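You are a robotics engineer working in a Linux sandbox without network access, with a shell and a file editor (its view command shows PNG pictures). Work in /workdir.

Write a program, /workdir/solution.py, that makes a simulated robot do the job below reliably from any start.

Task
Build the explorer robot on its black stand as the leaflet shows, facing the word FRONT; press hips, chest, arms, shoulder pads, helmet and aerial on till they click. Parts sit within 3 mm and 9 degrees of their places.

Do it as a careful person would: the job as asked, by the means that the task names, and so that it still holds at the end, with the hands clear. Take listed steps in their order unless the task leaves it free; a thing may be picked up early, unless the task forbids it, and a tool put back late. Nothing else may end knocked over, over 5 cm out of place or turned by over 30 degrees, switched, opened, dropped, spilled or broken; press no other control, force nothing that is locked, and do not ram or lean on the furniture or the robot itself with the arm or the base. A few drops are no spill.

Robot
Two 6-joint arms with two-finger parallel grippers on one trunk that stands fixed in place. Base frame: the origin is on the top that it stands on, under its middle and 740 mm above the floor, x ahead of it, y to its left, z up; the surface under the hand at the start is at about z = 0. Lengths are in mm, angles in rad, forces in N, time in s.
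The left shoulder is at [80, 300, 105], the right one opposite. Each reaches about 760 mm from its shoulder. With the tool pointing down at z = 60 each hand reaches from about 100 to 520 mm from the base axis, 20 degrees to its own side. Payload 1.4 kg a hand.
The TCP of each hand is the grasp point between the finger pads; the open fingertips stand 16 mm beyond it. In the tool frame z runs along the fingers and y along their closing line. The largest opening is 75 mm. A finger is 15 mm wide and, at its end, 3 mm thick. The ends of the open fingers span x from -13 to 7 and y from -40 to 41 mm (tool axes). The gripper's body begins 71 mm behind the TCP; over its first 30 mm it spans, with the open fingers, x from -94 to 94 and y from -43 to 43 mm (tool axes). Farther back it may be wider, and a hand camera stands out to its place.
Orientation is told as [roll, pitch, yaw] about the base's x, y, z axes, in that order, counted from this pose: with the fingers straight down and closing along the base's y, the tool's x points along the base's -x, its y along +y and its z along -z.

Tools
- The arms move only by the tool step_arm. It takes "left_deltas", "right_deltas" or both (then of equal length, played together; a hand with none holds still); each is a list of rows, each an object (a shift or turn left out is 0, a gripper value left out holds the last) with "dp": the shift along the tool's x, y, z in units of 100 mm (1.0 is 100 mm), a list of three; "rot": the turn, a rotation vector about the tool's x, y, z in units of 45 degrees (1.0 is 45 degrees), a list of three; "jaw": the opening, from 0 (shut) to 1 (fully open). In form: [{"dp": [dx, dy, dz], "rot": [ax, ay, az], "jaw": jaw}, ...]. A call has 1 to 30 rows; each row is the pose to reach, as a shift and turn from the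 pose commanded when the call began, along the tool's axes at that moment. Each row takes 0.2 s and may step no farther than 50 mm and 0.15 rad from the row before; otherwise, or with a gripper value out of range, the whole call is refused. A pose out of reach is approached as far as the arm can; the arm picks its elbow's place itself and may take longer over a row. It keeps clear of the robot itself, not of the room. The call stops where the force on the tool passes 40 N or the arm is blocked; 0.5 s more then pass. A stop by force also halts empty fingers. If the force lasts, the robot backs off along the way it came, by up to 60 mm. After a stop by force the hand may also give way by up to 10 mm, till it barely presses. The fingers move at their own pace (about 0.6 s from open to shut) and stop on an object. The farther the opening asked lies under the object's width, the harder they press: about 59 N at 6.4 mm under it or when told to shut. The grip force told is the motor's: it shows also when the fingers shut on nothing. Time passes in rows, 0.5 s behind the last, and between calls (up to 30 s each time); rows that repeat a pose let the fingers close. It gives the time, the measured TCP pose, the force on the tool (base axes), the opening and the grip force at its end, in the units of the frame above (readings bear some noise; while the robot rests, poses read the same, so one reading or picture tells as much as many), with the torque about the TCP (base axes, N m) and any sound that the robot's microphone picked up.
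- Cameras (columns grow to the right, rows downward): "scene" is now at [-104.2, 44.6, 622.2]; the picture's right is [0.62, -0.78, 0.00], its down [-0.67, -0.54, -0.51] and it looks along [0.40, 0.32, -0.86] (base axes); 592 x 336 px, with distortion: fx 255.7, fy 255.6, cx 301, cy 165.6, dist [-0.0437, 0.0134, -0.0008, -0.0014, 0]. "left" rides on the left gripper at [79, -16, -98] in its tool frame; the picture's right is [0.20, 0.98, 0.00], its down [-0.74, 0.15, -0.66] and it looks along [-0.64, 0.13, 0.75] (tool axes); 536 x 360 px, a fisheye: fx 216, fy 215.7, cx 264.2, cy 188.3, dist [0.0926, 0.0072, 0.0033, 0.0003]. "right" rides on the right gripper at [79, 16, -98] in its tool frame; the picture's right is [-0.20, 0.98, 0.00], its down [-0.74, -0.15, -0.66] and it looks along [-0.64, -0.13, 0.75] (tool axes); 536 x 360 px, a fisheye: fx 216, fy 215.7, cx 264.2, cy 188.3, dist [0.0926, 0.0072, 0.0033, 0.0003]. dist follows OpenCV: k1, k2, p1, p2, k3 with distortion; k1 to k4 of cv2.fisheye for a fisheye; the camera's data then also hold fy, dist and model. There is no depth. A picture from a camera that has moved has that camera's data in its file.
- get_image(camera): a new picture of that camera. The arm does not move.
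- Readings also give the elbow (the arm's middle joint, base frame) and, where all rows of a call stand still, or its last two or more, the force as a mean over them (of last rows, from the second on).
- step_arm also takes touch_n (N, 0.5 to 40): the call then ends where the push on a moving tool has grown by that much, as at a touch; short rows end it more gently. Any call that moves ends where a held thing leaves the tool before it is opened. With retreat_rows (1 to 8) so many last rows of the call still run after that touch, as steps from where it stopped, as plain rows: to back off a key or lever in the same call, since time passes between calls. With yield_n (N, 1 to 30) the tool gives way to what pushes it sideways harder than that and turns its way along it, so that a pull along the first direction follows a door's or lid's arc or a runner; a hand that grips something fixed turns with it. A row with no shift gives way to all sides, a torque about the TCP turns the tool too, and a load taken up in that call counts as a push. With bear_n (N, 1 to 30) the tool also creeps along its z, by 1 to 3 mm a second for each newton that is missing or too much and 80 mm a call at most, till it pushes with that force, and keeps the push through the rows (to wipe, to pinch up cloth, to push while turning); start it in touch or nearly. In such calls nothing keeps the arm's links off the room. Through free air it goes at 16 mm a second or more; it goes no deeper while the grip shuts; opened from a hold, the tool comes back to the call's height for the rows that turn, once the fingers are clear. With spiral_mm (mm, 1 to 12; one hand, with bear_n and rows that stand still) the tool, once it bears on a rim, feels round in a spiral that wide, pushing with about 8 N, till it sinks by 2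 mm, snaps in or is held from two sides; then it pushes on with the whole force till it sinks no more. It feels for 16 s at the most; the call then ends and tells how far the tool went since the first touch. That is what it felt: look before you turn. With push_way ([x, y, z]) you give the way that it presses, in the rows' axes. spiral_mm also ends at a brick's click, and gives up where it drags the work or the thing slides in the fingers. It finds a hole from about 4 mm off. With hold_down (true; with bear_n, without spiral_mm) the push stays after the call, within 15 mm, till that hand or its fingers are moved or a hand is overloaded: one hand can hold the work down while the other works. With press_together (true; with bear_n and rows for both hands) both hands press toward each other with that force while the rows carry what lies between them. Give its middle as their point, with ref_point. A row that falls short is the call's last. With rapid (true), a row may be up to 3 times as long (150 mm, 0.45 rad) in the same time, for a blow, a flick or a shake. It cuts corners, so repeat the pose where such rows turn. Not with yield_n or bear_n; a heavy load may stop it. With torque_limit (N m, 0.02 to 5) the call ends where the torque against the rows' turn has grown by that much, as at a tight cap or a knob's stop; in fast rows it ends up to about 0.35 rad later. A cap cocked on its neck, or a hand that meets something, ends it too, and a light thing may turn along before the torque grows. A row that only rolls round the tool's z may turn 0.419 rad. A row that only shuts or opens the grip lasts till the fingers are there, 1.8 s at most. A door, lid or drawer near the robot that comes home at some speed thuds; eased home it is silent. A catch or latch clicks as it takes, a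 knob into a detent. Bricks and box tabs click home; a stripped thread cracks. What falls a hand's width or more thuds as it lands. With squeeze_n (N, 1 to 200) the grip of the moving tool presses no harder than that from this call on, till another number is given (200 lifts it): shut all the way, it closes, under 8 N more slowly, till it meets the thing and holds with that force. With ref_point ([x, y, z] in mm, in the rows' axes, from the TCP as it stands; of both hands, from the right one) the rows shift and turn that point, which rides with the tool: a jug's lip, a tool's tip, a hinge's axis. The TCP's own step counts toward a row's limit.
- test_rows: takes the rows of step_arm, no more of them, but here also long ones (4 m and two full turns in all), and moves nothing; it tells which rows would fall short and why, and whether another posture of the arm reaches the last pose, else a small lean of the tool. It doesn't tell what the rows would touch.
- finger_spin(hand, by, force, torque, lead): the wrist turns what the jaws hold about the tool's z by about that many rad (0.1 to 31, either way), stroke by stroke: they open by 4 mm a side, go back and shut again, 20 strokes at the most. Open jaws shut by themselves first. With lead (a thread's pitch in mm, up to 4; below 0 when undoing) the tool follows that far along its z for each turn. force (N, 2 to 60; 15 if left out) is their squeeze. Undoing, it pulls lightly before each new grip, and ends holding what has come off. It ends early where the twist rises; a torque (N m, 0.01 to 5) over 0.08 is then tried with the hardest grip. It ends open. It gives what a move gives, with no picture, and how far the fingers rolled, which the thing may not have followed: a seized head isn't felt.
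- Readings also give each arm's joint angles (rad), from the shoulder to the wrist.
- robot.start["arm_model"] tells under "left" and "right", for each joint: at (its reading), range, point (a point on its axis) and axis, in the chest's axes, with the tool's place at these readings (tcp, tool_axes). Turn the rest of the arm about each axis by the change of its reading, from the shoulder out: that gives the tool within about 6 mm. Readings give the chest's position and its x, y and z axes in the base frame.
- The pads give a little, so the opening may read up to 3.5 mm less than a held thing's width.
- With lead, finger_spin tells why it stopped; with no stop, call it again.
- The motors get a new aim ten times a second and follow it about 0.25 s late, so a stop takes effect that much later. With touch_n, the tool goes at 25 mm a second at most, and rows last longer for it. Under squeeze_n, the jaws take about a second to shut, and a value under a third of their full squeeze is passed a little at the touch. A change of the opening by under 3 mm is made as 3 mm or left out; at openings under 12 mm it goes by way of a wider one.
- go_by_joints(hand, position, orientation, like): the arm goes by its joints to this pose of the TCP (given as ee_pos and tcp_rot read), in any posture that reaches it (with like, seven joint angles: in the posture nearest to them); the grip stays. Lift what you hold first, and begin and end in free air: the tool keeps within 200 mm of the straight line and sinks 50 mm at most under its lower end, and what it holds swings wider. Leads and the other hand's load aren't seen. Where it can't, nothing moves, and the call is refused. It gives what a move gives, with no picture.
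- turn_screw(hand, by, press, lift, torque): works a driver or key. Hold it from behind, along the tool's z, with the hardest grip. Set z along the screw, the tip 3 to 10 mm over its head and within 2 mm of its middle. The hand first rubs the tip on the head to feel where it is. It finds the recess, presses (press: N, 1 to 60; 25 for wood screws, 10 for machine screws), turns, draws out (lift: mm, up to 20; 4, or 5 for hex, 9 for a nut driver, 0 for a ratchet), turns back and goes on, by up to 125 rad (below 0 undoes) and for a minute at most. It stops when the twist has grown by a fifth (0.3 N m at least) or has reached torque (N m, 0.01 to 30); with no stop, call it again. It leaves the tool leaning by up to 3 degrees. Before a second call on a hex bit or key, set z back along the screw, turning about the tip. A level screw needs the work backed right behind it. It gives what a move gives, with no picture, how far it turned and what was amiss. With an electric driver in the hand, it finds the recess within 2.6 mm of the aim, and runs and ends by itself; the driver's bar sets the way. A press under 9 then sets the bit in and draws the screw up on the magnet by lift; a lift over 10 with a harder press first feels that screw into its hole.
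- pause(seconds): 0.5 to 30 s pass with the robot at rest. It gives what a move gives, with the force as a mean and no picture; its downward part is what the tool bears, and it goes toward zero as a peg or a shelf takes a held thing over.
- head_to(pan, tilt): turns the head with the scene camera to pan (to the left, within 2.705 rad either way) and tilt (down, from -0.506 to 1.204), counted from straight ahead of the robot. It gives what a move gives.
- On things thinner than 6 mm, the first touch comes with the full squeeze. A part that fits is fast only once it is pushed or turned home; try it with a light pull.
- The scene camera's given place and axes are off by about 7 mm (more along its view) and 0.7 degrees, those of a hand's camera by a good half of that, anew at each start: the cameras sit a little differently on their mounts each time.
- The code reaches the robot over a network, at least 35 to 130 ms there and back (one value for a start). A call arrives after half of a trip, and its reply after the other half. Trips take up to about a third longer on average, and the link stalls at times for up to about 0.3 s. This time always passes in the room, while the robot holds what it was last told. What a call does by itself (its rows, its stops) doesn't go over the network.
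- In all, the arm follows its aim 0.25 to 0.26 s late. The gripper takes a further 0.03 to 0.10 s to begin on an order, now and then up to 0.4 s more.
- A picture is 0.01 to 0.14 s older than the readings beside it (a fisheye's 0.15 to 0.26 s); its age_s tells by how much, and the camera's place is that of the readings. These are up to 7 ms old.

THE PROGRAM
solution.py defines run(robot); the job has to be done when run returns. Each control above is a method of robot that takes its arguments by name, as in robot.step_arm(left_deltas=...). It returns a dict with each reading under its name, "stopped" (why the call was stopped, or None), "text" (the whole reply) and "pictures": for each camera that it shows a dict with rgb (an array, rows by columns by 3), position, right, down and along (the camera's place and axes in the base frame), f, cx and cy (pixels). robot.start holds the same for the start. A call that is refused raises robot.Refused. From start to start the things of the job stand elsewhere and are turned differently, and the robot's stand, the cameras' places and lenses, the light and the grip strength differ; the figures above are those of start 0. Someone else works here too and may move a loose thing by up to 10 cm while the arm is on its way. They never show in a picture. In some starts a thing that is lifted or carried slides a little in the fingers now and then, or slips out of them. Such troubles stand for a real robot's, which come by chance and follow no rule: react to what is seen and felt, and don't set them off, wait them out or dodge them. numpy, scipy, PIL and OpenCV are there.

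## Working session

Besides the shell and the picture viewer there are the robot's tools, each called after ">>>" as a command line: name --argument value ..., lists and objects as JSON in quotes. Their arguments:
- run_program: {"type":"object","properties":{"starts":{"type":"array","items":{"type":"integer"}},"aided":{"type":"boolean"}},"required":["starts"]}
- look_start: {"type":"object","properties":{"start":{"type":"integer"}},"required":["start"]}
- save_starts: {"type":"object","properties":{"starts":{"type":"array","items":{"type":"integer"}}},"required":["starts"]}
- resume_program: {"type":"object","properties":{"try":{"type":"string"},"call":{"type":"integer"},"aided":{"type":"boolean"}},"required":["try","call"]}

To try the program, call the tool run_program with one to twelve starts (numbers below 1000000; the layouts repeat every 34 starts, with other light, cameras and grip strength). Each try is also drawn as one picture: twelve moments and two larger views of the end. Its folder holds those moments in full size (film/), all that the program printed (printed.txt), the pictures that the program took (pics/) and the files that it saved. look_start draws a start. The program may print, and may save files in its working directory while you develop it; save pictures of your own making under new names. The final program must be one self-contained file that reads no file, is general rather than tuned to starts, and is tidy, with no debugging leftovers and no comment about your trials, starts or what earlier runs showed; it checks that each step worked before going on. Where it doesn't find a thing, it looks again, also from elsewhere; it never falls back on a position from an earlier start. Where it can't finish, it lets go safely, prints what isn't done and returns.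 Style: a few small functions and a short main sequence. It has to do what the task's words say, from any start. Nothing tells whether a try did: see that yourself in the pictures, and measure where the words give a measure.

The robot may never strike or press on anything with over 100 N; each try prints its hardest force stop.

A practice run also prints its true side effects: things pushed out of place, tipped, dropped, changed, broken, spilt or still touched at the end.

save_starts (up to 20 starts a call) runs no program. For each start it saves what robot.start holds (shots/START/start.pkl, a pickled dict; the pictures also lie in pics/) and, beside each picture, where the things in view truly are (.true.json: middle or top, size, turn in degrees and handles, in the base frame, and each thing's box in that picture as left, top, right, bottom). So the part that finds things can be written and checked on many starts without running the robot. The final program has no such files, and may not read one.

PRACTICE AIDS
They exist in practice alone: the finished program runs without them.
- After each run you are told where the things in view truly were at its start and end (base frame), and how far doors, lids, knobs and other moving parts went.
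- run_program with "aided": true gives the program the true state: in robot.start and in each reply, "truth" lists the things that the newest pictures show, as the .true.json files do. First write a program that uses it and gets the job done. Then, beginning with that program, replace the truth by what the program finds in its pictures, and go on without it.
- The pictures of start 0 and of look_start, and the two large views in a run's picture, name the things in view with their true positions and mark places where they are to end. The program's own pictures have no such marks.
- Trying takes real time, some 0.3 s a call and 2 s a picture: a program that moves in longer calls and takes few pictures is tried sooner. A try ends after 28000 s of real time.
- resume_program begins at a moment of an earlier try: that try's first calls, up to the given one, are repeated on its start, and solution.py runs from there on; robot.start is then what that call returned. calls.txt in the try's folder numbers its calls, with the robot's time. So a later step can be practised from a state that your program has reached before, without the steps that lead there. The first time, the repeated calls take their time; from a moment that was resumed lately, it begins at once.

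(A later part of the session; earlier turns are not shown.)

```bash
cd /workdir && cat job.py
```

```text
from planner import *

class Handler(Planner):
    """Picking parts up, putting them down, and bringing them within easy reach."""

    def measure(self, thing, span=6):
        """Fits a thing that stands about where it is thought to in a new picture; tells if it is there."""
        pic, was = self.look(), thing.pose
        others = self.near(thing, [pic])
        quality = settle_any_way(thing, [View(pic, others)], others, span)
        note("  seen", thing.kind.name, quality, difference(thing.pose, was) * [1, 1, 1, 57, 57, 57])
        thing.pose = thing.pose if quality > .06 else was
        return quality > .06

    def approach(self, thing, planner):
        """Brings the open hand before a thing and measures it from there, till the plan holds for where it truly is."""
        for _ in range(3):
            plan, was = planner(), thing.pose
            if not plan:
                raise Trouble(f"there is no way to grip the {thing.kind.name}")
            note("  plan", plan.cost, "w", plan.width, "lean", np.degrees(np.arctan2(-plan.before[2, 0], -plan.before[2, 2])))
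            self.travel(plan.before, plan.opening)
            if not self.measure(thing) or self.stale:
                raise Trouble(f"the {thing.kind.name} or a part near it is not where it was")
            if np.abs(difference(thing.pose, was) / [5, 5, 5, .15, .15, .15]).max() < 1:
                return plan
        raise Trouble(f"the {thing.kind.name} cannot be measured")

    def grip(self, thing, planner):
        arm, plan = self.arm, self.approach(thing, planner)
        arm.slide(thing.pose @ plan.first)
        arm.jaw(plan.width - 7)
        if not arm.holds() or abs(arm.width + 1 - plan.width) > 3.5:
            raise Trouble(f"the grip on the {thing.kind.name} is wrong")
        pic = self.look()
        was, y = thing.pose, unit(pic.tool[:3, 1] * [1, 1, 0])
        info, ahead = thing.freedom.copy(), np.cross(y, Z)
        info[:3, :3] += 8 * np.outer(ahead, ahead)
        thing.pose = pose(p=y * ((pic.tool - was @ plan.first)[:3, 3] @ y)) @ was
        thing.pose, share, _ = refine(thing.shape, thing.pose, [pic], info, self.near(thing, [pic]))
        self.held, self.in_hand = thing, inv(pic.tool) @ thing.pose @ plan.first @ inv(plan.last)
        note("  gripped", arm.width - plan.width, "share", share, "in hand", difference(self.in_hand, inv(plan.last)) * [1, 1, 1, 57, 57, 57])
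        return plan

    def lift(self):
        self.arm.slide(lifted(self.arm.tool(), 45 if self.held.pose[2, 3] > 2 and self.held.upright else 25))

    def fit_held(self, pic):
        """Measures anew where the held part lies in the hand; it may have slid down or swung between the fingers."""
        shape, T = self.held.shape, pic.tool @ self.in_hand
        self.held.pose, others, hinge = T, self.near(self.held, [pic]), pic.tool[:3, 1]
        ray = unit(apply(T, shape.middle) - pic.pose[:3, 3])
        firm, loose = np.diag([1, 1, 1, 1e5, 1e5, 1e5]), np.diag([.1, .1, .1, 1e5, 1e5, 1e5])
        firm[:3, :3] += 100 * np.outer(ray, ray)
        loose[:3, :3] += 3 * np.outer(ray, ray)
        loose[3:, 3:] -= (1e5 - 30) * np.outer(hinge, hinge)
        U, share, _ = refine(shape, T, [pic], firm, others)
        V = search(shape, T, [pic], np.array([np.r_[Z, 0 * Z], np.r_[0 * Z, hinge]]), (10, .25), others, pic.tool[:3, 3], 12)
        V, better, _ = refine(shape, V, [pic], loose, others)
        if better > 1.25 * share:
            note("  SLID", share, better, difference(V, T) * [1, 1, 1, 57, 57, 57])
            U, share = V, better
        self.held.pose, self.in_hand = U, inv(pic.tool) @ U
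        pic.blockers = pic.blockers + [(shape, U)]
        if share < .08:
            raise Trouble(f"the {self.held.kind.name} has shifted in the hand")
        return share

    def let_go(self, T, opening):
        arm, thing = self.arm, self.held
        thing.pose, self.held = T, None
        arm.send([arm.aim] * 2, opening)
        self.draw_back(thing)

    def draw_back(self, *touched):
        arm = self.arm
        for need in (1.4, 0, -2):
            out = way_out(arm, arm.tool(), arm.width, self.obstacles(*touched * (need < 1)), need)
            if out is not None:
                return arm.slide(out)
        arm.follow([raised(arm.q, fk(arm.q)[2, 3] + 40)])

    def put_down(self, goal, opening):
        self.arm.slide(lifted(goal, -1.5) @ inv(self.in_hand), 4)
        self.let_go(goal, opening)

    def move(self, thing, goal):
        plan = self.grip(thing, lambda: self.plan_move(thing, goal))
        self.lift()
        self.travel(lifted(goal, 18) @ inv(self.in_hand))
        self.fit_held(self.look())
        self.put_down(goal, plan.ending)
        if not self.measure(thing):
            raise Trouble(f"the {thing.kind.name} does not stand where it was put")

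    def set_aside(self):
        """Puts the held part down wherever that is easiest."""
        thing, G = self.held, inv(self.in_hand)
        places = self.places(thing) or self.places(Thing(thing.kind, pose(rx(1))))
        for k in np.argsort(comfort(self.arm, np.reshape(places, (-1, 4, 4)) @ G))[:60]:
            access = self.access(thing, places[k], G, self.arm.width)
            if access:
                self.travel(lifted(places[k], 18) @ G)
                return self.put_down(places[k], access[1])
        raise Trouble(f"there is no place for the {thing.kind.name}")

    def drag(self, thing, plan):
        """Draws a thing nearer by a pinch, and finds it again."""
        arm = self.arm
        self.travel(plan.before, plan.opening)
        self.look()
        if self.stale:
            raise Trouble(f"the {thing.kind.name} or a part near it is not where it was")
        first, last = thing.pose @ plan.first, thing.pose @ plan.last
        arm.slide(first, 6)
        arm.jaw(0)
        note("  pinch", thing.kind.name, plan.cost, "tilt", first[2, 1], "tip z", apply(first, [1, 0, 14.7])[2], plan.width, arm.width, "by", np.linalg.norm((last - first)[:3, 3]))
        arm.slide(lifted(last, 5))
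        arm.slide(last)
        arm.jaw(plan.opening)
        thing.pose = last @ inv(plan.first)
        self.draw_back(thing)
        self.take_stock(self.look_at(thing.middle), True, [thing])
        if self.missing():
            raise Trouble(f"the {thing.kind.name} is not where it was drawn to")

    def look_at(self, place):
        """Two pictures of a place, from the left and from the right."""
        (azimuth, radius), pics = self.bearing(place), []
        for side in (-1, 1):
            for _ in range(200):
                shift, back, up, lean = self.dice.uniform((3, 10, 20, 0), (14, 130, 140, 45))
                T = self.arm.cal.trunk() @ about_base(azimuth + side * shift, max(radius - back, 130), place[2] + up, lean)
                q = self.arm.joints(T)
                if (margin(q) > .05 and q[2] > .4 and unit(apply(inv(T @ LENS), place))[2] > .85
                        and clearance(self.arm, q, OPEN, self.obstacles(), far=26) > 25):
                    self.travel(T, OPEN)
                    pics.append(self.look())
                    break
        return pics

    def fetch(self, thing, depth=0):
        """One move that helps to get a thing to a handy place: its own, or that of a part in the way. Tells if there was one."""
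        plan = self.way_to(thing)
        blocker = None if plan or depth > 2 else self.blocker(thing)
        if blocker and self.fetch(blocker, depth + 1):
            return True
        plan = plan or self.way_to(thing, 25)
        if plan and plan.goal is None:
            self.drag(thing, plan)
        elif plan and (plan := self.plan_regrasp(thing)):
            self.move(thing, plan.goal)
        return bool(plan)

    def look_ahead(self):
        """Once the legs are on, fetches the far parts before the growing figure stands in the arm's way."""
        step = len(self.built)
        for kind, *_ in STEPS[step + 1:] if step > 5 else ():
            for _ in range(8):
                far = [t for t in self.loose() if t.kind is kind and self.radius(t) > 470 and (
                    self.turn_of(t) > 9 and (step > 8 or self.way_to(t, 10)) or not self.imagined(step + 1, t, True).way_to(t, 10))]
                if not (far and self.fetch(far[0])):
                    break

class Job(Handler):
    """Mounting the parts, step by step."""

    def level(self, seat):
        """Where the held part's mouth is, from its place on the figure."""
        return apply(inv(seat.at()) @ self.arm.tool() @ self.in_hand, seat.kind.mouth) - seat.kind.mouth

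    def sight(self, seat):
        """Measures the held part and the part that takes it in one picture."""
        support, pic = seat.support, self.look()
        share = self.fit_held(pic)
        was = support.pose
        support.pose, share2, _ = refine(support.shape, was, [pic], np.diag([3, 3, 1e4, 1e7, 1e7, 1e3]), self.near(support, [pic]))
        note("  S", share, share2, difference(support.pose, was)[[0, 1, 5]] * [1, 1, 57], "at", self.level(seat) - [0, 0, seat.entry],
             "rot", rotvec(inv(seat.at()) @ self.arm.tool() @ self.in_hand) * 57)

    def engage(self, seat, error):
        """Lines the held part up over its place and lowers it till it has found its way."""
        arm, kind, entry = self.arm, seat.kind, seat.entry
        goal = lambda: pose(p=-.5 * arm.outward()) @ seat.at(entry - 1) @ pose(p=error) @ kind.lean @ inv(self.in_hand)
        point = lambda: apply(self.in_hand, kind.mouth)
        height = lambda: self.level(seat)[2] - entry
        self.sight(seat)
        q = arm.joints(goal())
        q[1] -= 11 / np.linalg.norm(jac(arm.q, point())[:3, 1])
        above = arm.tool(q)
        arm.slide(above, 5)
        arm.nudge(above, point(), .8)
        if height() > 6:
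            arm.sink(height() - 4, point())
        for _ in range(3):
            self.sight(seat)
            miss = arm.miss(goal(), point())[1]
            note("    miss", miss, arm.rounds)
            if np.abs(miss[1:]).max() < .55:
                break
            arm.nudge(goal(), point())
        arm.sink(height() + 3, point(), 4)
        note("  engaged", self.level(seat) - [0, 0, entry], np.array(arm.reply["left_wrist_force"]))
        if height() > -4 or arm.reply["left_wrist_force"][2] > 3:
            base, out = arm.slack(), arm.outward()
            for sideways in (-out, np.cross(Z, out), out, -np.cross(Z, out), 0 * out):
                arm.push(base, point(), 2 * sideways - 5 * Z)
                if height() < -min(7, entry - 2):
                    break
            arm.send([arm.slack()] * 2)
            note("  coaxed", sideways, self.level(seat) - [0, 0, entry], np.array(arm.reply["left_wrist_force"]))
        return height() < -4

    def thread(self, seat):
        """Carries the held part to its peg or hole and gets it started there."""
        self.lift()
        self.travel(seat.at(seat.entry + 20) @ seat.kind.lean @ inv(self.in_hand))
        for error in np.array([(0, 0, 0), (0, 0, 0), (1.2, -1.2, 0), (-1.2, 1.2, 0), (1.2, 1.2, 0), (-1.2, -1.2, 0)]):
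            if self.engage(seat, error):
                return
            self.arm.slide(lifted(self.arm.tool(), 18), 5)
        raise Trouble(f"the {seat.kind.name} does not find its place")

    def press(self, seat):
        """Presses the held part down, harder and harder, till it clicks."""
        arm = self.arm
        base, point = arm.aim.copy(), apply(self.in_hand, seat.kind.mouth)
        for force in (12, 19, 26, 32, 38, 44):
            if self.clicked():
                break
            arm.push(base, point, -force * Z)
        note("  press", force, self.level(seat), np.array(arm.reply["left_wrist_force"]), self.clicked(), "rot", rotvec(inv(seat.at()) @ self.arm.tool() @ self.in_hand) * 57)
        arm.send([base] * 2)

    def clicked(self):
        """Whether as many clicks have been heard as are due with the present step."""
        return self.arm.clicks >= sum(step[-1] for step in STEPS[:len(self.built) + 1])

    def mount(self, thing, seat):
        arm, started = self.arm, seat.height_of(thing) is not None
        plan = self.grip(thing, lambda: self.plan_mount(thing, seat))
        if not started:
            self.thread(seat)
        top = min(self.level(seat)[2], seat.entry - 7)
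        for height in np.linspace(top, plan.ending, int(abs(top - plan.ending) / 40) + 2)[1:]:
            arm.slide(pose(p=-.8 * arm.outward()) @ seat.at(height) @ inv(self.in_hand), 6)
            note("  down", self.level(seat), np.array(arm.reply["left_wrist_force"]), "rot", rotvec(inv(seat.at()) @ self.arm.tool() @ self.in_hand) * 57)
        if seat.click:
            self.press(seat)
        self.let_go(seat.at(), plan.width + 8)
        self.check(thing, seat)

    def check(self, thing, seat):
        """Looks whether a part sits in its place; if so, the step is done."""
        pic = self.look()
        others = self.near(thing, [pic])
        T = search(thing.shape, seat.at(), [pic], np.eye(6)[[2]], [12], others, steps=12)
        T, share, _ = refine(thing.shape, T, [pic], np.diag([3, 3, .1, 1e4, 1e4, 30]), others)
        off = difference(T, seat.at())
        note("  mounted", share, off * [1, 1, 1, 57, 57, 57])
        thing.pose = seat.at(off[2] * (off[2] > 2.5)) @ pose(rz(off[5] * (not thing.kind.round)))
        if share < .08 or off[2] > 2.5 or not self.clicked():
            raise Trouble(f"the {thing.kind.name} is not home")
        self.built.append(thing)

    def build(self):
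        """Mounts the next part, fetching it first if it cannot be mounted from where it is."""
        self.look_ahead()
        for limit in (12, 16, 16, 20, 30, 30, 30, 30):
            seat = self.seat()
            parts = [t for t in self.loose() if t.kind is seat.kind]
            options = [(self.plan_mount(t, seat, limit), t) for t in [t for t in parts if seat.height_of(t) is not None] or parts]
            if not options:
                raise Trouble(f"no {seat.kind.name} is to be seen")
            plan, thing = min(options, key=lambda o: o[0].cost if o[0] else 99 - o[1].upright)
            if plan:
                return self.mount(thing, seat)
            if seat.height_of(thing) is None:
                self.fetch(thing)
        raise Trouble(f"the {seat.kind.name} cannot be brought to its place")

    def free_hand(self):
        arm, thing, seat = self.arm, self.held, self.seat()
        if thing and arm.holds():
            thing.pose = arm.tool() @ self.in_hand
            if seat.height_of(thing) is None:
                arm.slide(lifted(arm.tool(), 20))
                return self.set_aside()
            return self.let_go(thing.pose, arm.width + 9)
        if thing:
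            self.things.remove(thing)
            self.held = None
        arm.jaw(max(arm.opening, arm.width + 12))
        self.draw_back(*self.things)

    def recover(self):
        """Frees the hand and looks at everything anew, the place of the next part too."""
        seat = self.all(STAND) and self.seat()
        self.free_hand()
        self.survey(self.look_at(apply(seat.at(seat.entry / 2), seat.kind.shape.middle)) if seat else [])
        for thing in self.all(seat.kind) if seat else ():
            if thing not in self.built and (seat.height_of(thing) or 9) < 2.5 and self.clicked():
                thing.pose = seat.at()
                return self.built.append(thing)

    def complete(self, step):
        """Does one step of the leaflet, trying again after any trouble. Tells whether it is done."""
        for attempt in range(10):
            try:
                if attempt or self.stale or self.missing():
                    self.recover()
                if len(self.built) == step:
                    self.build()
                return True
            except Trouble as trouble:
                print(f"step {step + 1}: {trouble}")
        return False
```

```bash
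cd /workdir && cat arm.py kin.py
```

```text
from scene import *

STIFFNESS = np.array([90, 90, 90, 10, 10, 10]) * 1e3
OPEN = 75.0

class Trouble(Exception):
    """A step went wrong in a way that calls for a fresh look."""

def friction(q):
    """How far each joint trails its command; it grows with the weight that the joint bears."""
    return np.array([.0035, .001, .002, .009, .009, .01]) + np.abs(weight_lever(q)) * [0, 4.6e-5, 4.4e-5, 7e-5, 7e-5, 0]

def between(A, B, step=8.0):
    """Poses on the straight way from A (left out) to B."""
    d = difference(B, A)
    n = int(max(np.linalg.norm(d[:3]) / step, np.linalg.norm(d[3:]) * 150 / step)) + 1
    return [shifted(A, d * k / n) for k in range(1, n + 1)]

class Arm:
    """The left arm: moves in joint space with its friction allowed for, and knows from the mat where it truly is."""

    def __init__(self, robot):
        self.robot, self.mat, self.fix = robot, None, np.eye(4)
        self.read(robot.start)
        self.cal = Calibration(inv(read_pose(robot.start)) @ Picture(robot.start["pictures"]["left"]).told)
        self.opening, self.side, self.sag = OPEN, np.zeros(6), np.array([0, 0, .005, -.002, 0, 0])
        self.clicks = 0
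        self.take_over()

    def read(self, reply):
        self.reply, self.q, self.width = reply, ik(read_pose(reply)), reply["left_width"]
        if np.isnan(self.q).any():
            self.q = np.delete(reply["left_joint angles"], 2)

    def take_over(self):
        """Makes the present pose the commanded one, so that later rows count from a known pose."""
        self.aim = self.q.copy()
        T = fk(self.aim)
        self.read(self.robot.go_by_joints(hand="left", position=T[:3, 3].tolist(),
                                          orientation=Rot.from_matrix(T[:3, :3] @ DOWN).as_euler("xyz").tolist()))

    def send(self, aims, opening=None):
        """Commands joint angles, one row each."""
        rows = [self.aim]
        for aim in aims:
            aim, last = np.clip(aim, LIMITS[:, 0] + .003, LIMITS[:, 1] - .003), rows[-1]
            for n in range(1, 99):
                poses = [fk(last + (aim - last) * k / n) for k in range(n + 1)]
                steps = np.array([difference(a, b) for a, b in zip(poses, poses[1:])])
                if np.linalg.norm(steps[:, :3], axis=1).max() < 48 and np.linalg.norm(steps[:, 3:], axis=1).max() < .145:
                    break
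            rows += [last + (aim - last) * k / n for k in range(1, n + 1)]
        self.opening = self.opening if opening is None else float(np.clip(opening, 0, OPEN))
        for first in range(1, len(rows), 30):
            part = rows[first:first + 30]
            deltas = [inv(fk(self.aim)) @ fk(q) for q in part]
            self.read(self.robot.step_arm(left_deltas=[
                {"dp": (D[:3, 3] / 100).tolist(), "rot": (rotvec(D) * 4 / np.pi).tolist(), "jaw": self.opening / OPEN} for D in deltas]))
            self.aim = part[-1]
            self.clicks += "snap" in (self.reply.get("heard") or "")
            why = self.reply["stopped"] or ("reach" in self.reply["text"] and "a pose was out of reach")
            if why:
                self.take_over()
                raise Trouble(why)

    def follow(self, path, opening=None, rest=2):
        """Runs through joint angles, each command ahead of its joint by the friction."""
        aims, last = [], self.q
        for q in path:
            self.side = np.clip(self.side + (q - last) / .002, -1, 1)
            aims.append(q + self.side * friction(q) - self.sag); last = q
        self.send(aims + aims[-1:] * rest, opening)

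    def tool(self, q=None):
        return self.fix @ self.cal.tool(self.q if q is None else q, self.side * .01)

    def joints(self, T):
        return self.cal.joints(inv(self.fix) @ T, self.side * .01)

    def slide(self, T, step=8.0, **how):
        """Moves the tool straight to T."""
        path = [self.joints(U) for U in between(self.tool(), T, step)]
        if min(margin(q) for q in path) <= 0:
            raise Trouble("a straight move is out of reach")
        self.follow(path, **how)

    def slack(self):
        """The command under which every joint stays where it is, in the middle of its friction."""
        return self.q - self.sag

    def miss(self, T, point):
        """How far the shoulder and the two wrist joints have to carry a point of the tool to where the pose T puts it."""
        J = self.cal.trunk()[:3, :3] @ jac(self.q, point)[:3][:, [1, 3, 4]]
        turns = np.linalg.solve(J, apply(T, point) - apply(self.tool(), point))
        return turns, turns * np.linalg.norm(J, axis=0)

    def nudge(self, T, point, tolerance=.35):
        """Taps the wrist joints along till a point of the tool lies on the shoulder's arc through its goal."""
        boost = np.zeros(2)
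        for self.rounds in range(10):
            turns, miss = (v[1:] for v in self.miss(T, point))
            busy = np.abs(miss) > tolerance
            if not busy.any() or boost.max() > .013:
                break
            tap, was = np.zeros(6), self.q
            tap[3:5] = busy * np.sign(turns) * np.minimum(.019 + 1.8 * np.abs(turns) + boost, .06)
            self.send([self.slack() + tap, self.slack(), self.slack()])
            done = (self.q - was)[3:5] / turns
            boost += busy * np.select([done < .3, done > 1.5], [.003, -.003])

    def sink(self, depth, point, more=0.0):
        """Lowers a point of the tool by the shoulder alone, and then by more with the wrist drawing it inward."""
        J, band = jac(self.q, point)[:3], friction(self.q)
        turn_by = depth / -J[2, 1]
        aims = [self.slack() + np.eye(6)[1] * a for a in np.linspace(.7 * band[1], band[1] + turn_by, 5)]
        if more:
            out = self.outward()
            extra = np.linalg.solve(np.array([out, Z]) @ J[:, [1, 3]], [-1.5, -more])
            aims += [aims[-1] + [0, k * extra[0], 0, k * extra[1] + band[3], 0, 0] for k in (.3, .65, 1)]
        self.side[1] = 1
        self.send(aims + aims[-1:] * 2)

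    def outward(self):
        """The level direction from the arm's base to its hand."""
        return unit((self.tool()[:3, 3] - apply(self.cal.trunk(), BASE)) * [1, 1, 0])

    def push(self, base, point, force):
        """Commands the arm beyond base by as much as it takes to bear on a point with this force."""
        self.send([base + jac(self.q, point)[:3].T @ (force @ self.cal.trunk()[:3, :3]) / STIFFNESS] * 2)

    def jaw(self, opening):
        self.send([self.slack()] * 2, opening)

    def holds(self):
        return self.reply["left_gripper_force"] > 15 and self.width > self.opening + 1.5

    def snap(self):
        """A picture with the arm's state."""
        pic = Picture(self.robot.get_image(camera="left")["pictures"]["left"])
        pic.q, pic.push, pic.width, pic.grid = self.q, self.side * .01, self.width, None
        return pic

    def expect(self, pic):
        return self.cal.camera(pic.q, self.cal.terms(pic.q, pic.push))[0]

    def set_pose(self, pic, C):
        pic.pose, pic.tool = C, C @ inv(self.cal.mount())
        pic.blockers = [(gripper(round(pic.width) + 1), pic.tool)]
        tint(pic, self.mat_colour)

    def calibrate(self, pics):
        """Learns the arm's errors from a round of pictures, the surest first. Gives those whose pose the grid told."""
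        seed = max(pics, key=lambda pic: len(ridges(pic)[0]))
        self.mat = find_mat(seed, self.expect(seed))
        self.mat_colour = np.median(np.vstack([pic.rgb[matmask(pic) > 0] for pic in pics]), 0)
        left, done = list(pics), []
        while left:
            for pic in left:
                pic.grid = pic.grid or grid_pose(pic, self.expect(pic), self.mat)
            options = [(unwrap(self.cal, pic, self.mat), pic) for pic in left if pic.grid and (done or pic is seed)]
            options = [(lead, C, pic) for (C, misfit, lead), pic in options if misfit < 100]
            if not options:
                break
            _, C, pic = max(options, key=lambda o: o[0])
            pic.pose = C
            self.cal.learn(pic.q, pic.push, C, pic.grid[1])
            left.remove(pic); done.append(pic)
        self.fit_fingers(pics)
        for pic in done:
            self.set_pose(pic, pic.pose)
        return done

    def look(self):
        """A picture whose pose is taken from the mat's grid where that shows, which also improves the calibration."""
        pic = self.snap()
        C = self.expect(pic)
        pic.grid = grid_pose(pic, C, self.mat)
        if pic.grid:
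            U, misfit, lead = unwrap(self.cal, pic, self.mat)
            pic.info = misfit, lead
            if misfit < 150 and lead > 15:
                cov = pic.grid[1]
                C = shifted(U, cov @ np.linalg.solve(cov + 4 * NOISE, difference(C, U)))
                self.cal.learn(pic.q, pic.push, U, cov)
        self.set_pose(pic, C)
        self.fix = pic.tool @ inv(self.cal.tool(pic.q, pic.push))
        return pic

    def fit_fingers(self, pics):
        """Finds where the camera truly sits on the hand from the fingers in its pictures."""
        views = []
        for pic in pics:
            view = copy.copy(pic); view.pose, view.blockers, view.tints = self.cal.mount0, (), None
            view.own = Shape(*finger_solids(max(pic.width, .1), 4)); views.append(view)
        T = np.eye(4)
        for span in (12, 4):
            T = search(views[0].own, T, views, np.eye(6)[:3], [span] * 3)
        T, share, _ = refine(views[0].own, T, views, np.diag([.01] * 3 + [3e5] * 3))
        self.cal.pin_mount(inv(T) @ self.cal.mount0)
        return share
import copy
import itertools
from collections import namedtuple
from functools import cached_property, lru_cache

import cv2
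import numpy as np
from scipy.spatial import ConvexHull
from scipy.spatial.transform import Rotation as Rot

# ---------------------------------------------------------------- poses and the left arm's kinematics

X, Y, Z = np.eye(3)
DOWN = np.diag([-1.0, 1.0, -1.0])
BASE, HAND = np.array([60.0, 300, 105]), np.array([-44, 0, -166.25])
LIMITS = np.array([[-2.583, 3.019], [-1.536, 2.059], [0.035, 3.054], [-1.536, 1.536], [0.035, 3.107], [-2.059, 2.059]])


def rx(a):
    c, s = np.cos(a), np.sin(a)
    return np.array([[1, 0, 0], [0, c, -s], [0, s, c]])


def ry(a):
    c, s = np.cos(a), np.sin(a)
    return np.array([[c, 0, s], [0, 1, 0], [-s, 0, c]])


def rz(a):
    c, s = np.cos(a), np.sin(a)
    return np.array([[c, -s, 0], [s, c, 0], [0, 0, 1]])


def pose(R=np.eye(3), p=(0, 0, 0)):
    T = np.eye(4)
    T[:3, :3], T[:3, 3] = R, p
    return T


def inv(T):
    return pose(T[:3, :3].T, -T[:3, :3].T @ T[:3, 3])


def apply(T, points):
    return points @ T[:3, :3].T + T[:3, 3]


def unit(v):
    return v / np.linalg.norm(v, axis=-1, keepdims=True)


def turn(w):
    return Rot.from_rotvec(w).as_matrix()


def rotvec(T):
    return Rot.from_matrix(T[:3, :3]).as_rotvec()


def difference(A, B):
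    """The shift and the rotation vector that lead from pose B to pose A."""
    return np.r_[A[:3, 3] - B[:3, 3], rotvec(A[:3, :3] @ B[:3, :3].T)]


def shifted(T, d):
    return pose(turn(d[3:]) @ T[:3, :3], T[:3, 3] + d[:3])


def moved(T, d, pivot):
    return pose(p=pivot + d[:3]) @ pose(turn(d[3:])) @ pose(p=-pivot) @ T


def lifted(T, height):
    return pose(p=(0, 0, height)) @ T


def tool(yaw, lean, roll=0):
    """The tool's axes when it heads towards yaw and leans outward from pointing down (degrees)."""
    return rz(np.radians(yaw)) @ ry(-np.radians(lean)) @ rx(np.radians(roll)) @ DOWN


def chain(q):
    """The tool's pose, and a point and the axis of each joint."""
    A = rz(-q[0])
    shoulder = BASE + A @ [20, 0, 0]
    elbow = shoulder + A @ ry(q[1]) @ [0, 0, 264]
    wrist = elbow + A @ ry(q[1] + q[2] - np.pi / 2) @ [245, 0, 60]
    B = A @ ry(q[1] + q[2] + q[3] - np.pi)
    knuckle = wrist + B @ [0, 0, -74]
    C = B @ rx(q[4] - np.pi / 2) @ rz(q[5])
    return (pose(C @ DOWN, knuckle + C @ HAND), np.array([BASE, shoulder, elbow, wrist, knuckle, knuckle]),
            np.array([-Z, A[:, 1], A[:, 1], A[:, 1], B[:, 0], C[:, 2]]))


def fk(q):
    return chain(q)[0]


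def jac(q, point=np.zeros(3)):
    """How a point of the tool shifts, and the tool turns, with each joint."""
    T, points, axes = chain(q)
    return np.vstack([np.cross(axes, apply(T, point) - points).T, axes.T])


def weight_lever(q):
    """The lever of the hand's weight about each joint."""
    return -jac(q, np.array([-40, 0, -110]))[2]


def ik(T):
    """Joint angles for a tool pose, or for a list of them; not a number where it is out of reach."""
    C = T[..., :3, :3] @ DOWN
    x, y, z = (T[..., :3, 3] - C @ HAND - BASE).T
    yaw, rows = np.arctan2(y, x), np.moveaxis(C, (-2, -1), (0, 1))
    ahead, side = np.cos(yaw) * rows[0] + np.sin(yaw) * rows[1], np.cos(yaw) * rows[1] - np.sin(yaw) * rows[0]
    pitch, forearm = np.arctan2(ahead[2], rows[2, 2]), np.hypot(245, 60)
    out, up = np.hypot(x, y) + 74 * np.sin(pitch) - 20, z + 74 * np.cos(pitch)
    with np.errstate(invalid="ignore"):
        bend = np.arccos((out ** 2 + up ** 2 - 264 ** 2 - forearm ** 2) / (2 * 264 * forearm))
    shoulder = np.arctan2(out, up) - np.arctan2(forearm * np.sin(bend), 264 + forearm * np.cos(bend))
    elbow = bend + np.arctan2(60, 245)
    return np.array([-yaw, shoulder, elbow, pitch + np.pi - shoulder - elbow, np.arccos(np.clip(side[2], -1, 1)), np.arctan2(side[0], side[1])]).T


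def margin(q):
    """How far the joints keep from their stops; below zero where they cannot take these angles."""
    return np.fmax(np.minimum(q - LIMITS[:, 0], LIMITS[:, 1] - q).min(-1), -1)


def read_pose(reply):
    return pose(Rot.from_euler("xyz", reply["left_tcp_rot"]).as_matrix() @ DOWN, reply["left_ee_pos"])
```

```bash
cd /workdir && cat parts.py plan.py
```

```text
from fit import *

MAT_TOP, RACK_FLOOR = .3, 4.0
SLANT = [unit(X + Y), unit(X - Y)]

class Kind:
    """A sort of part: its shape, and where it can be gripped as (point, closing axis, width, drawback)."""

    def __init__(self, name, solids, grips=(), turns=1, mouth=0, lean=0):
        self.name, self.shape, self.grips, self.turns = name, Shape(*solids), grips, turns
        self.mouth, self.round = np.array([0, 0, mouth]), turns > 4
        self.lean = moved(np.eye(4), np.r_[0, 0, 0, 0, lean, 0], self.mouth)
        self.spins = [pose(rz(2 * np.pi * k / turns)) for k in range(turns)]
        self.paints = np.setdiff1d(self.shape.paint, [HOLE])

    @cached_property
    def inside(self):
        """Points that fill the part."""
        points = np.random.default_rng(0).uniform(self.shape.low, self.shape.high, (20000, 3))
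        return points[self.shape.gap(np.eye(4), points) < 0]

    @cached_property
    def rests(self):
        """The poses in which it can lie on the table, each with how far it may tip from there."""
        shape, found = self.shape, []
        centre = self.inside.mean(0) * ([0, 0, 1] if self.round else 1)
        for normal in ConvexHull(shape.points).equations[:, :3]:
            R = Rot.align_vectors([-Z], [normal])[0].as_matrix()
            points = (shape.points - centre) @ R.T
            height = -points[:, 2].min()
            foot = ConvexHull(points[points[:, 2] < .4 - height, :2], qhull_options="QJ")
            lean = -foot.equations[:, 2].max() / height
            if lean > .02:
                found.append((-lean, len(found), pose(R, (0, 0, height) - R @ centre * Z)))
        rests = []
        for lean, _, T in sorted(found):
            if all(T[2, :3] @ S[:3, :3] @ U[2, :3] < .965 for U, _ in rests for S in self.spins):
                rests.append((T, -lean))
        return rests

class Thing:
    def __init__(self, kind, T):
        self.kind, self.shape, self.pose = kind, kind.shape, T

    @property
    def middle(self):
        return apply(self.pose, self.shape.middle)

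    @property
    def upright(self):
        return self.pose[2, 2] > .97

    @property
    def freedom(self):
        """How firmly a fit is held to the thing's pose: one that lies, or stands in a hole, may lean."""
        return STANDING if self.upright and self.pose[2, 3] < 2 else LEANING

def socket(z, width):
    return "hole", block(z, z + .05, width, width)

def bore(z, width, **at):
    return "hole", rod(z, z + .05, width, **at)

def arm_kind(name, s):
    x = s * 18.2
    return Kind(name, [("white", block(63, 75, 17, 16.6, x=s * .5)), ("white", block(18, 75, 18, 18, 1.4, x=x)),
                       ("white", block(0, 18, 20, 45, 3.3, x=x, y=-11.5)), ("grey", block(0, 22, 20, 20, 2.6, x=x, y=-44)),
                       socket(75, 7.9), bore(22, 8.6, x=x, y=-44)],
                [((s * 6, 0, 68), Y, 18, 0), ((x, 0, 62), Y, 18, 1), ((s * 9.6, 0, 69), X, 35, 1), ((x, 0, 40), Y, 18, 4)], mouth=63, lean=-s * .06)

BOOT = Kind("boot", [("purple", block(0, 8.8, 28, 44, 3, y=-4) + ring(16, 24, 26, 2.5, y=1)),
                     ("grey", block(0, 4.8, 22, 9.3, 2, y=-29.4) + ring(8.8, 22, 3.2, 1.5, y=-27.8)), socket(16, 10.3)],
            [((0, 0, 7), X, 28, 0), ((0, -8, 6), Y, 52, 8)])
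KNEE = [(s * w / 2, y, z) for z, w, out in ((24, 9, -15), (33, 17.5, -20.6), (43.6, 12.4, -15.7)) for y in (out, -11.5) for s in (-1, 1)]
SHIN = Kind("shin", [("white", ring(0, 28, 29, 4) + ring(15.5, 28, 31, 4, y=1) + ring(44, 22.3, 23.4, 3.2)), ("purple", KNEE), socket(44, 10.3)],
            [((0, 0, 14), X, 28, 0), ((0, 1, 12), Y, 31, 6)])
THIGH = Kind("thigh", [("grey", ring(0, 22, 22, 4) + ring(18, 26, 26, 4) + ring(36, 22, 22, 4)), socket(36, 10.3)],
             [((0, 0, 18), X, 26, 0), ((0, 0, 18), Y, 26, 0)], 4)
HIPS = Kind("hips", [("white", block(0, 12, 68, 28, 4) + ring(20, 58.5, 26.4, 4)), ("white", peg(20, 50, 11.6, 2.5)),
                     ("orange", block(2, 16.5, 15.6, 6, y=-14.6))],
            [((0, -1.8, 10), Y, 31.6, 0), ((0, 0, 33), X, 11.6, 1), ((0, 0, 33), Y, 11.6, 1)])
WAIST = Kind("waist", [("black", ring(0, 30, 22, 4) + ring(8, 34, 26, 4) + ring(16, 30, 22, 4)), socket(16, 12.3)],
             [((0, 0, 8), X, 34, 0), ((0, 0, 8), Y, 26, 0)], 2)
CHEST = Kind("chest", [("purple", ring(0, 45.5, 30, 4) + ring(26, 60, 36, 5, y=-1) + ring(46, 56, 30, 5)), ("grey", peg(46, 58, 9.6, 2.4)),
                       ("white", block(20, 35.5, 23.5, 6, y=-18.1)), ("grey", block(6, 12, 24, 28, y=30)), ("grey", peg(12, 24.5, 7.2, 2.5, y=32.3))]
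             + [("grey", solid) for s in (-1, 1) for solid in (block(14, 30, 19, 20, x=s * 36.8), peg(30, 53.7, 7.1, 2.4, x=s * 39))],
             [((0, -2, 30), Y, 38, 0), ((0, 0, 53), X, 9.6, 3), ((0, 0, 53), Y, 9.6, 3), ((38, 0, 24), Y, 20, 6), ((-38, 0, 24), Y, 20, 6)])
RIGHT_ARM, LEFT_ARM = arm_kind("right arm", -1), arm_kind("left arm", 1)
PAD = Kind("shoulder pad", [("orange", block(0, 10, 20, 28, 3) + ring(16, 14.3, 18.5, 3))], [((0, 0, 7), X, 20, 0), ((0, 0, 7), Y, 28, 0)], 2)
BACKPACK = Kind("backpack", [("grey", block(0, 22, 59, 24, 4)), bore(22, 16.8, x=18), bore(22, 16.8, x=-18)],
                [((0, 0, 14), X, 59, 0), ((0, 0, 14), Y, 24, 0), ((0, 6, 16), X, 59, 1), ((0, -6, 16), X, 59, 1)], 2)
TANK = Kind("tank", [("blue", disc(0, 13.5) + rod(1.3, 36.2, 16) + disc(42.2, 9.2)), ("grey", rod(42.2, 46, 5))], [((0, 0, 32), X, 16, 0)], 24)
HELMET = Kind("helmet", [("white", ring(0, 24.3, 24.3, 4.3) + block(8, 23, 32, 30, 4.7) + ring(30, 22.4, 22.4, 4.4)), ("white", peg(30, 38.4, 6.1, 2)),
                         ("visor", block(11.2, 20, 22, 5, y=-14.6))],
              [((0, 0, 15), X, 32, 0), ((0, -1, 15), Y, 32, 0)] + [((0, 0, 15), axis, 37.2, 4) for axis in SLANT])
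RODS = [[(s * x, y, z) for x, z in ((8.2, 7.6), (5.6, 10), (23.9, 24.8), (21.3, 27.4)) for y in (-2.1, 2.1)] for s in (-1, 1)]
AERIAL = Kind("aerial", [("orange", block(0, 13.6, 16, 16, 2))] + [("orange", solid) for solid in RODS],
              [((0, 0, 8), Y, 16, 0), ((0, 0, 14.5), Y, 16, 1)], 2)
FLAG = Kind("flag", [("grey", rod(0, 88, 8)), ("green", [(x, y, z) for y in (-.5, .5) for x, z in ((4, 63), (4, 86), (32, 74.5))])],
            [((0, 0, 48), rz(a) @ X, 8, 0) for a in np.radians(range(0, 180, 15))])
LANTERN = Kind("lantern", [("black", rod(0, 26.7, 7.8)), ("yellow", rod(26.7, 44, 14)), ("yellow", disc(44, 14) + rod(52.4, 57, 22))],
               [((0, 0, 36), X, 14, 1), ((0, 0, 55), X, 22, 0)], 24)
STAND = Kind("stand", [("black", ring(0, 132, 96, 17, y=-4) + ring(16, 124.4, 88.4, 15, y=-4))] + [("grey", peg(16, 124.2, 9.5, 3, x=x)) for x in (-21, 21)])
LEAFLET = Kind("leaflet", [("white", [(x, y, z) for x in (-210, 210) for y, z in ((-96, 0), (96, 0), (50, 265), (45, 265))])])
RACK = Kind("rack", [("black", block(0, 20, 28, 96, 3)), bore(20, 9.4, y=32), bore(20, 9.4, y=-32)], turns=2)

# The leaflet's steps: the part's kind, the step that carries it (None: the stand), its seat on that,
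# how far above the seat it begins to engage, and whether it clicks.
STEPS = [(BOOT, None, (-21, 0, 16), 108, False), (BOOT, None, (21, 0, 16), 108, False),
         (SHIN, None, (-21, 0, 32), 92, False), (SHIN, None, (21, 0, 32), 92, False),
         (THIGH, None, (-21, 0, 76), 48, False), (THIGH, None, (21, 0, 76), 48, False),
         (HIPS, None, (0, 0, 112), 12, True), (WAIST, 6, (0, 0, 20), 30, False), (CHEST, 6, (0, 0, 36), 14, True),
         (RIGHT_ARM, 8, (-39, 0, -33), 23.7, True), (LEFT_ARM, 8, (39, 0, -33), 23.7, True),
         (PAD, 8, (-39, 0, 42), 11.7, True), (PAD, 8, (39, 0, 42), 11.7, True),
         (BACKPACK, 8, (0, 32.3, 12), 12.5, False), (TANK, 13, (-18, 0, 8), 14, False), (TANK, 13, (18, 0, 8), 14, False),
         (HELMET, 8, (0, 0, 46), 12, True), (AERIAL, 16, (0, 0, 30), 8.4, True),
         (FLAG, 9, (-18.2, -44, 6), 16, False), (LANTERN, 10, (18.2, -44, 6), 16, False)]
from arm import *


def distance(a, A, b, B, far):
    """The gap between two shapes, told up to far."""
    if np.linalg.norm(apply(A, a.middle) - apply(B, b.middle)) > a.radius + b.radius + far:
        return far
    for one, T, two, U in ((a, A, b, B), (b, B, a, A)):
        dots = apply(inv(U) @ T, one.dots)
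        dots = dots[((dots > two.low - far) & (dots < two.high + far)).all(1)]
        if len(dots):
            far = min(far, two.gap(np.eye(4), dots).min())
    return far

def clearance(arm, q, width, obstacles, held=None, far=8.0, floor=0.0):
    """How near the arm at these joint angles, and what it holds (shape, pose in the tool), come to the table and the obstacles."""
    T = arm.tool(q)
    joints = apply(arm.cal.trunk(), chain(q)[1])
    links = np.vstack([np.linspace(joints[2], joints[3], 8), joints[4]])
    bodies = [(gripper(round(width)), T), (WRIST, T)] + ([(held[0], T @ held[1])] if held else [])
    gap = min(far, *[apply(U, shape.points)[:, 2].min() + floor for shape, U in bodies])
    for other, V in obstacles:
        if other is not BODY and np.linalg.norm(links - apply(V, other.middle), axis=1).min() < other.radius + 45 + far:
            gap = min(gap, other.gap(V, links).min() - 45)
        for shape, U in bodies:
            gap = min(gap, distance(shape, U, other, V, max(gap, 0)))
        if gap < 0:
            break
    return gap

def raised(q, height):
    """Joint angles with the tool brought up to a height, leaning as it must."""
    goal = np.r_[fk(q)[:2, 3], height]
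    for _ in range(12 if height > fk(q)[2, 3] else 0):
        J, e = jac(q), goal - fk(q)[:3, 3]
        free = np.diag(np.clip(np.minimum(q - LIMITS[:, 0], LIMITS[:, 1] - q) * 4 - .3, .01, 1))
        A = np.vstack([J[:3], J[3:] * 40]) @ free
        d = free @ np.linalg.solve(A.T @ A + 300 * np.eye(6), A.T @ np.r_[e * 40 / max(40, np.linalg.norm(e)), 0, 0, 0])
        q = np.clip(q + d, LIMITS[:, 0] + .05, LIMITS[:, 1] - .05)
    return q

def route(arm, goal, width, obstacles, held=None):
    """Corners of a free way in joint space from where the arm is to goal, or None."""
    ends = [(arm.tool(q), clearance(arm, q, width, obstacles, held, 20)) for q in (arm.q, goal)]

    def free(a, b):
        n = int(np.abs(b - a) @ [500, 500, 400, 250, 200, 120] / 25) + 1
        for k in np.random.default_rng(0).permutation(n) + .5:
            q = a + (b - a) * k / n
            need = min([20] + [gap - 3 + .15 * np.linalg.norm(difference(arm.tool(q), T) * [1, 1, 1, 100, 100, 100]) for T, gap in ends])
            if clearance(arm, q, width, obstacles, held, need + .1) < need:
                return False
        return True

    rng = np.random.default_rng(1)
    for attempt in range(60):
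        height = (0, 90, 130, 180, 240, 300, 360)[attempt] if attempt < 7 else rng.uniform(100, 380)
        way = [arm.q, raised(arm.q, height), raised(goal, height), goal]
        if attempt >= 7:
            via = (way[1] + way[2]) / 2 + rng.normal(0, .25, 6)
            way = [arm.q] + way[1:2] * rng.integers(2) + [np.clip(via, LIMITS[:, 0] + .1, LIMITS[:, 1] - .1)] + way[2:3] * rng.integers(2) + [goal]
        if all(free(a, b) for a, b in zip(way, way[1:])):
            for k in (len(way) - 2, 1):
                if 0 < k < len(way) - 1 and free(way[k - 1], way[k + 1]):
                    del way[k]
            return way[1:]

class Grasp:
    """The tool's pose in a part's frame."""

    def __init__(self, kind, G, width, drawback):
        self.kind, self.G, self.width, self.drawback = kind, G, width, drawback

    @cached_property
    def fits(self):
        """Whether the hand keeps clear of the rest of the part."""
        near = lambda shape: distance(shape, self.G, self.kind.shape, np.eye(4), 5)
        return near(gripper(round(self.width + 1))) > -.2 and near(gripper(round(self.width + 10))) > 2.5 and near(WRIST) > 4

@lru_cache(None)
def grasps(kind):
    found = []
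    for point, axis, width, drawback in kind.grips:
        for y in (axis, -axis)[:1 if kind.round else 2]:
            for lean in np.radians(range(0, 360, 4)):
                z = Rot.from_rotvec(y * lean).apply([0, 0, -1])
                for depth, cost in ((3, 0), (8, 1), (12, 5)):
                    G = pose(np.array([np.cross(y, z), y, z]).T, point - z * depth)
                    rise = max(0, 2.5 - apply(G, gripper(20).points[:16])[:, 2].min())
                    found.append(Grasp(kind, lifted(G, rise), width, drawback + cost + rise / 5))
    return found

def comfort(arm, poses):
    """How awkward each of these tool poses is for the arm and its camera."""
    q, up = ik(inv(arm.cal.trunk()) @ poses) - arm.cal.x[:6], poses[:, 2]
    lowest = (up[:, :3] @ np.vstack([gripper(20).points[:16], WRIST.points[:8]]).T).min(1) + up[:, 3]
    lean, room = np.degrees(np.arctan2(-up[:, 0], -up[:, 2])), margin(q)
    cost = ((lean - 30) / 20) ** 2 + 6 * np.abs(up[:, 1]) + 3 * np.maximum(0, 1 - room / .3) + 3 * np.maximum(0, 2 - q[:, 2] / .4)
    cost += np.maximum(0, 55 - up @ LENS[:, 3]) / 10
    return np.where((room > .06) & (q[:, 2] > .41) & (lowest > 1) & (up[:, 2] < -.2) & (np.abs(up[:, 1]) < .5) & (up[:, 0] < .8), cost, np.inf)

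def way_out(arm, T, width, obstacles, need, length=40):
    """A pose to which the open hand can draw back straight from T, or None."""
    back = -T[:3, 2]
    for way in (back, unit(back + [0, 0, 1]), np.array([0, 0, 1.]), unit(back * [1, 1, .2])):
        end = pose(p=way * length) @ T
        path = [arm.joints(U) for U in between(T, end, 14)]
        if all(margin(q) > .04 and q[2] > .33 and clearance(arm, q, width, obstacles, far=need + .1) > need for q in path):
            return end
```

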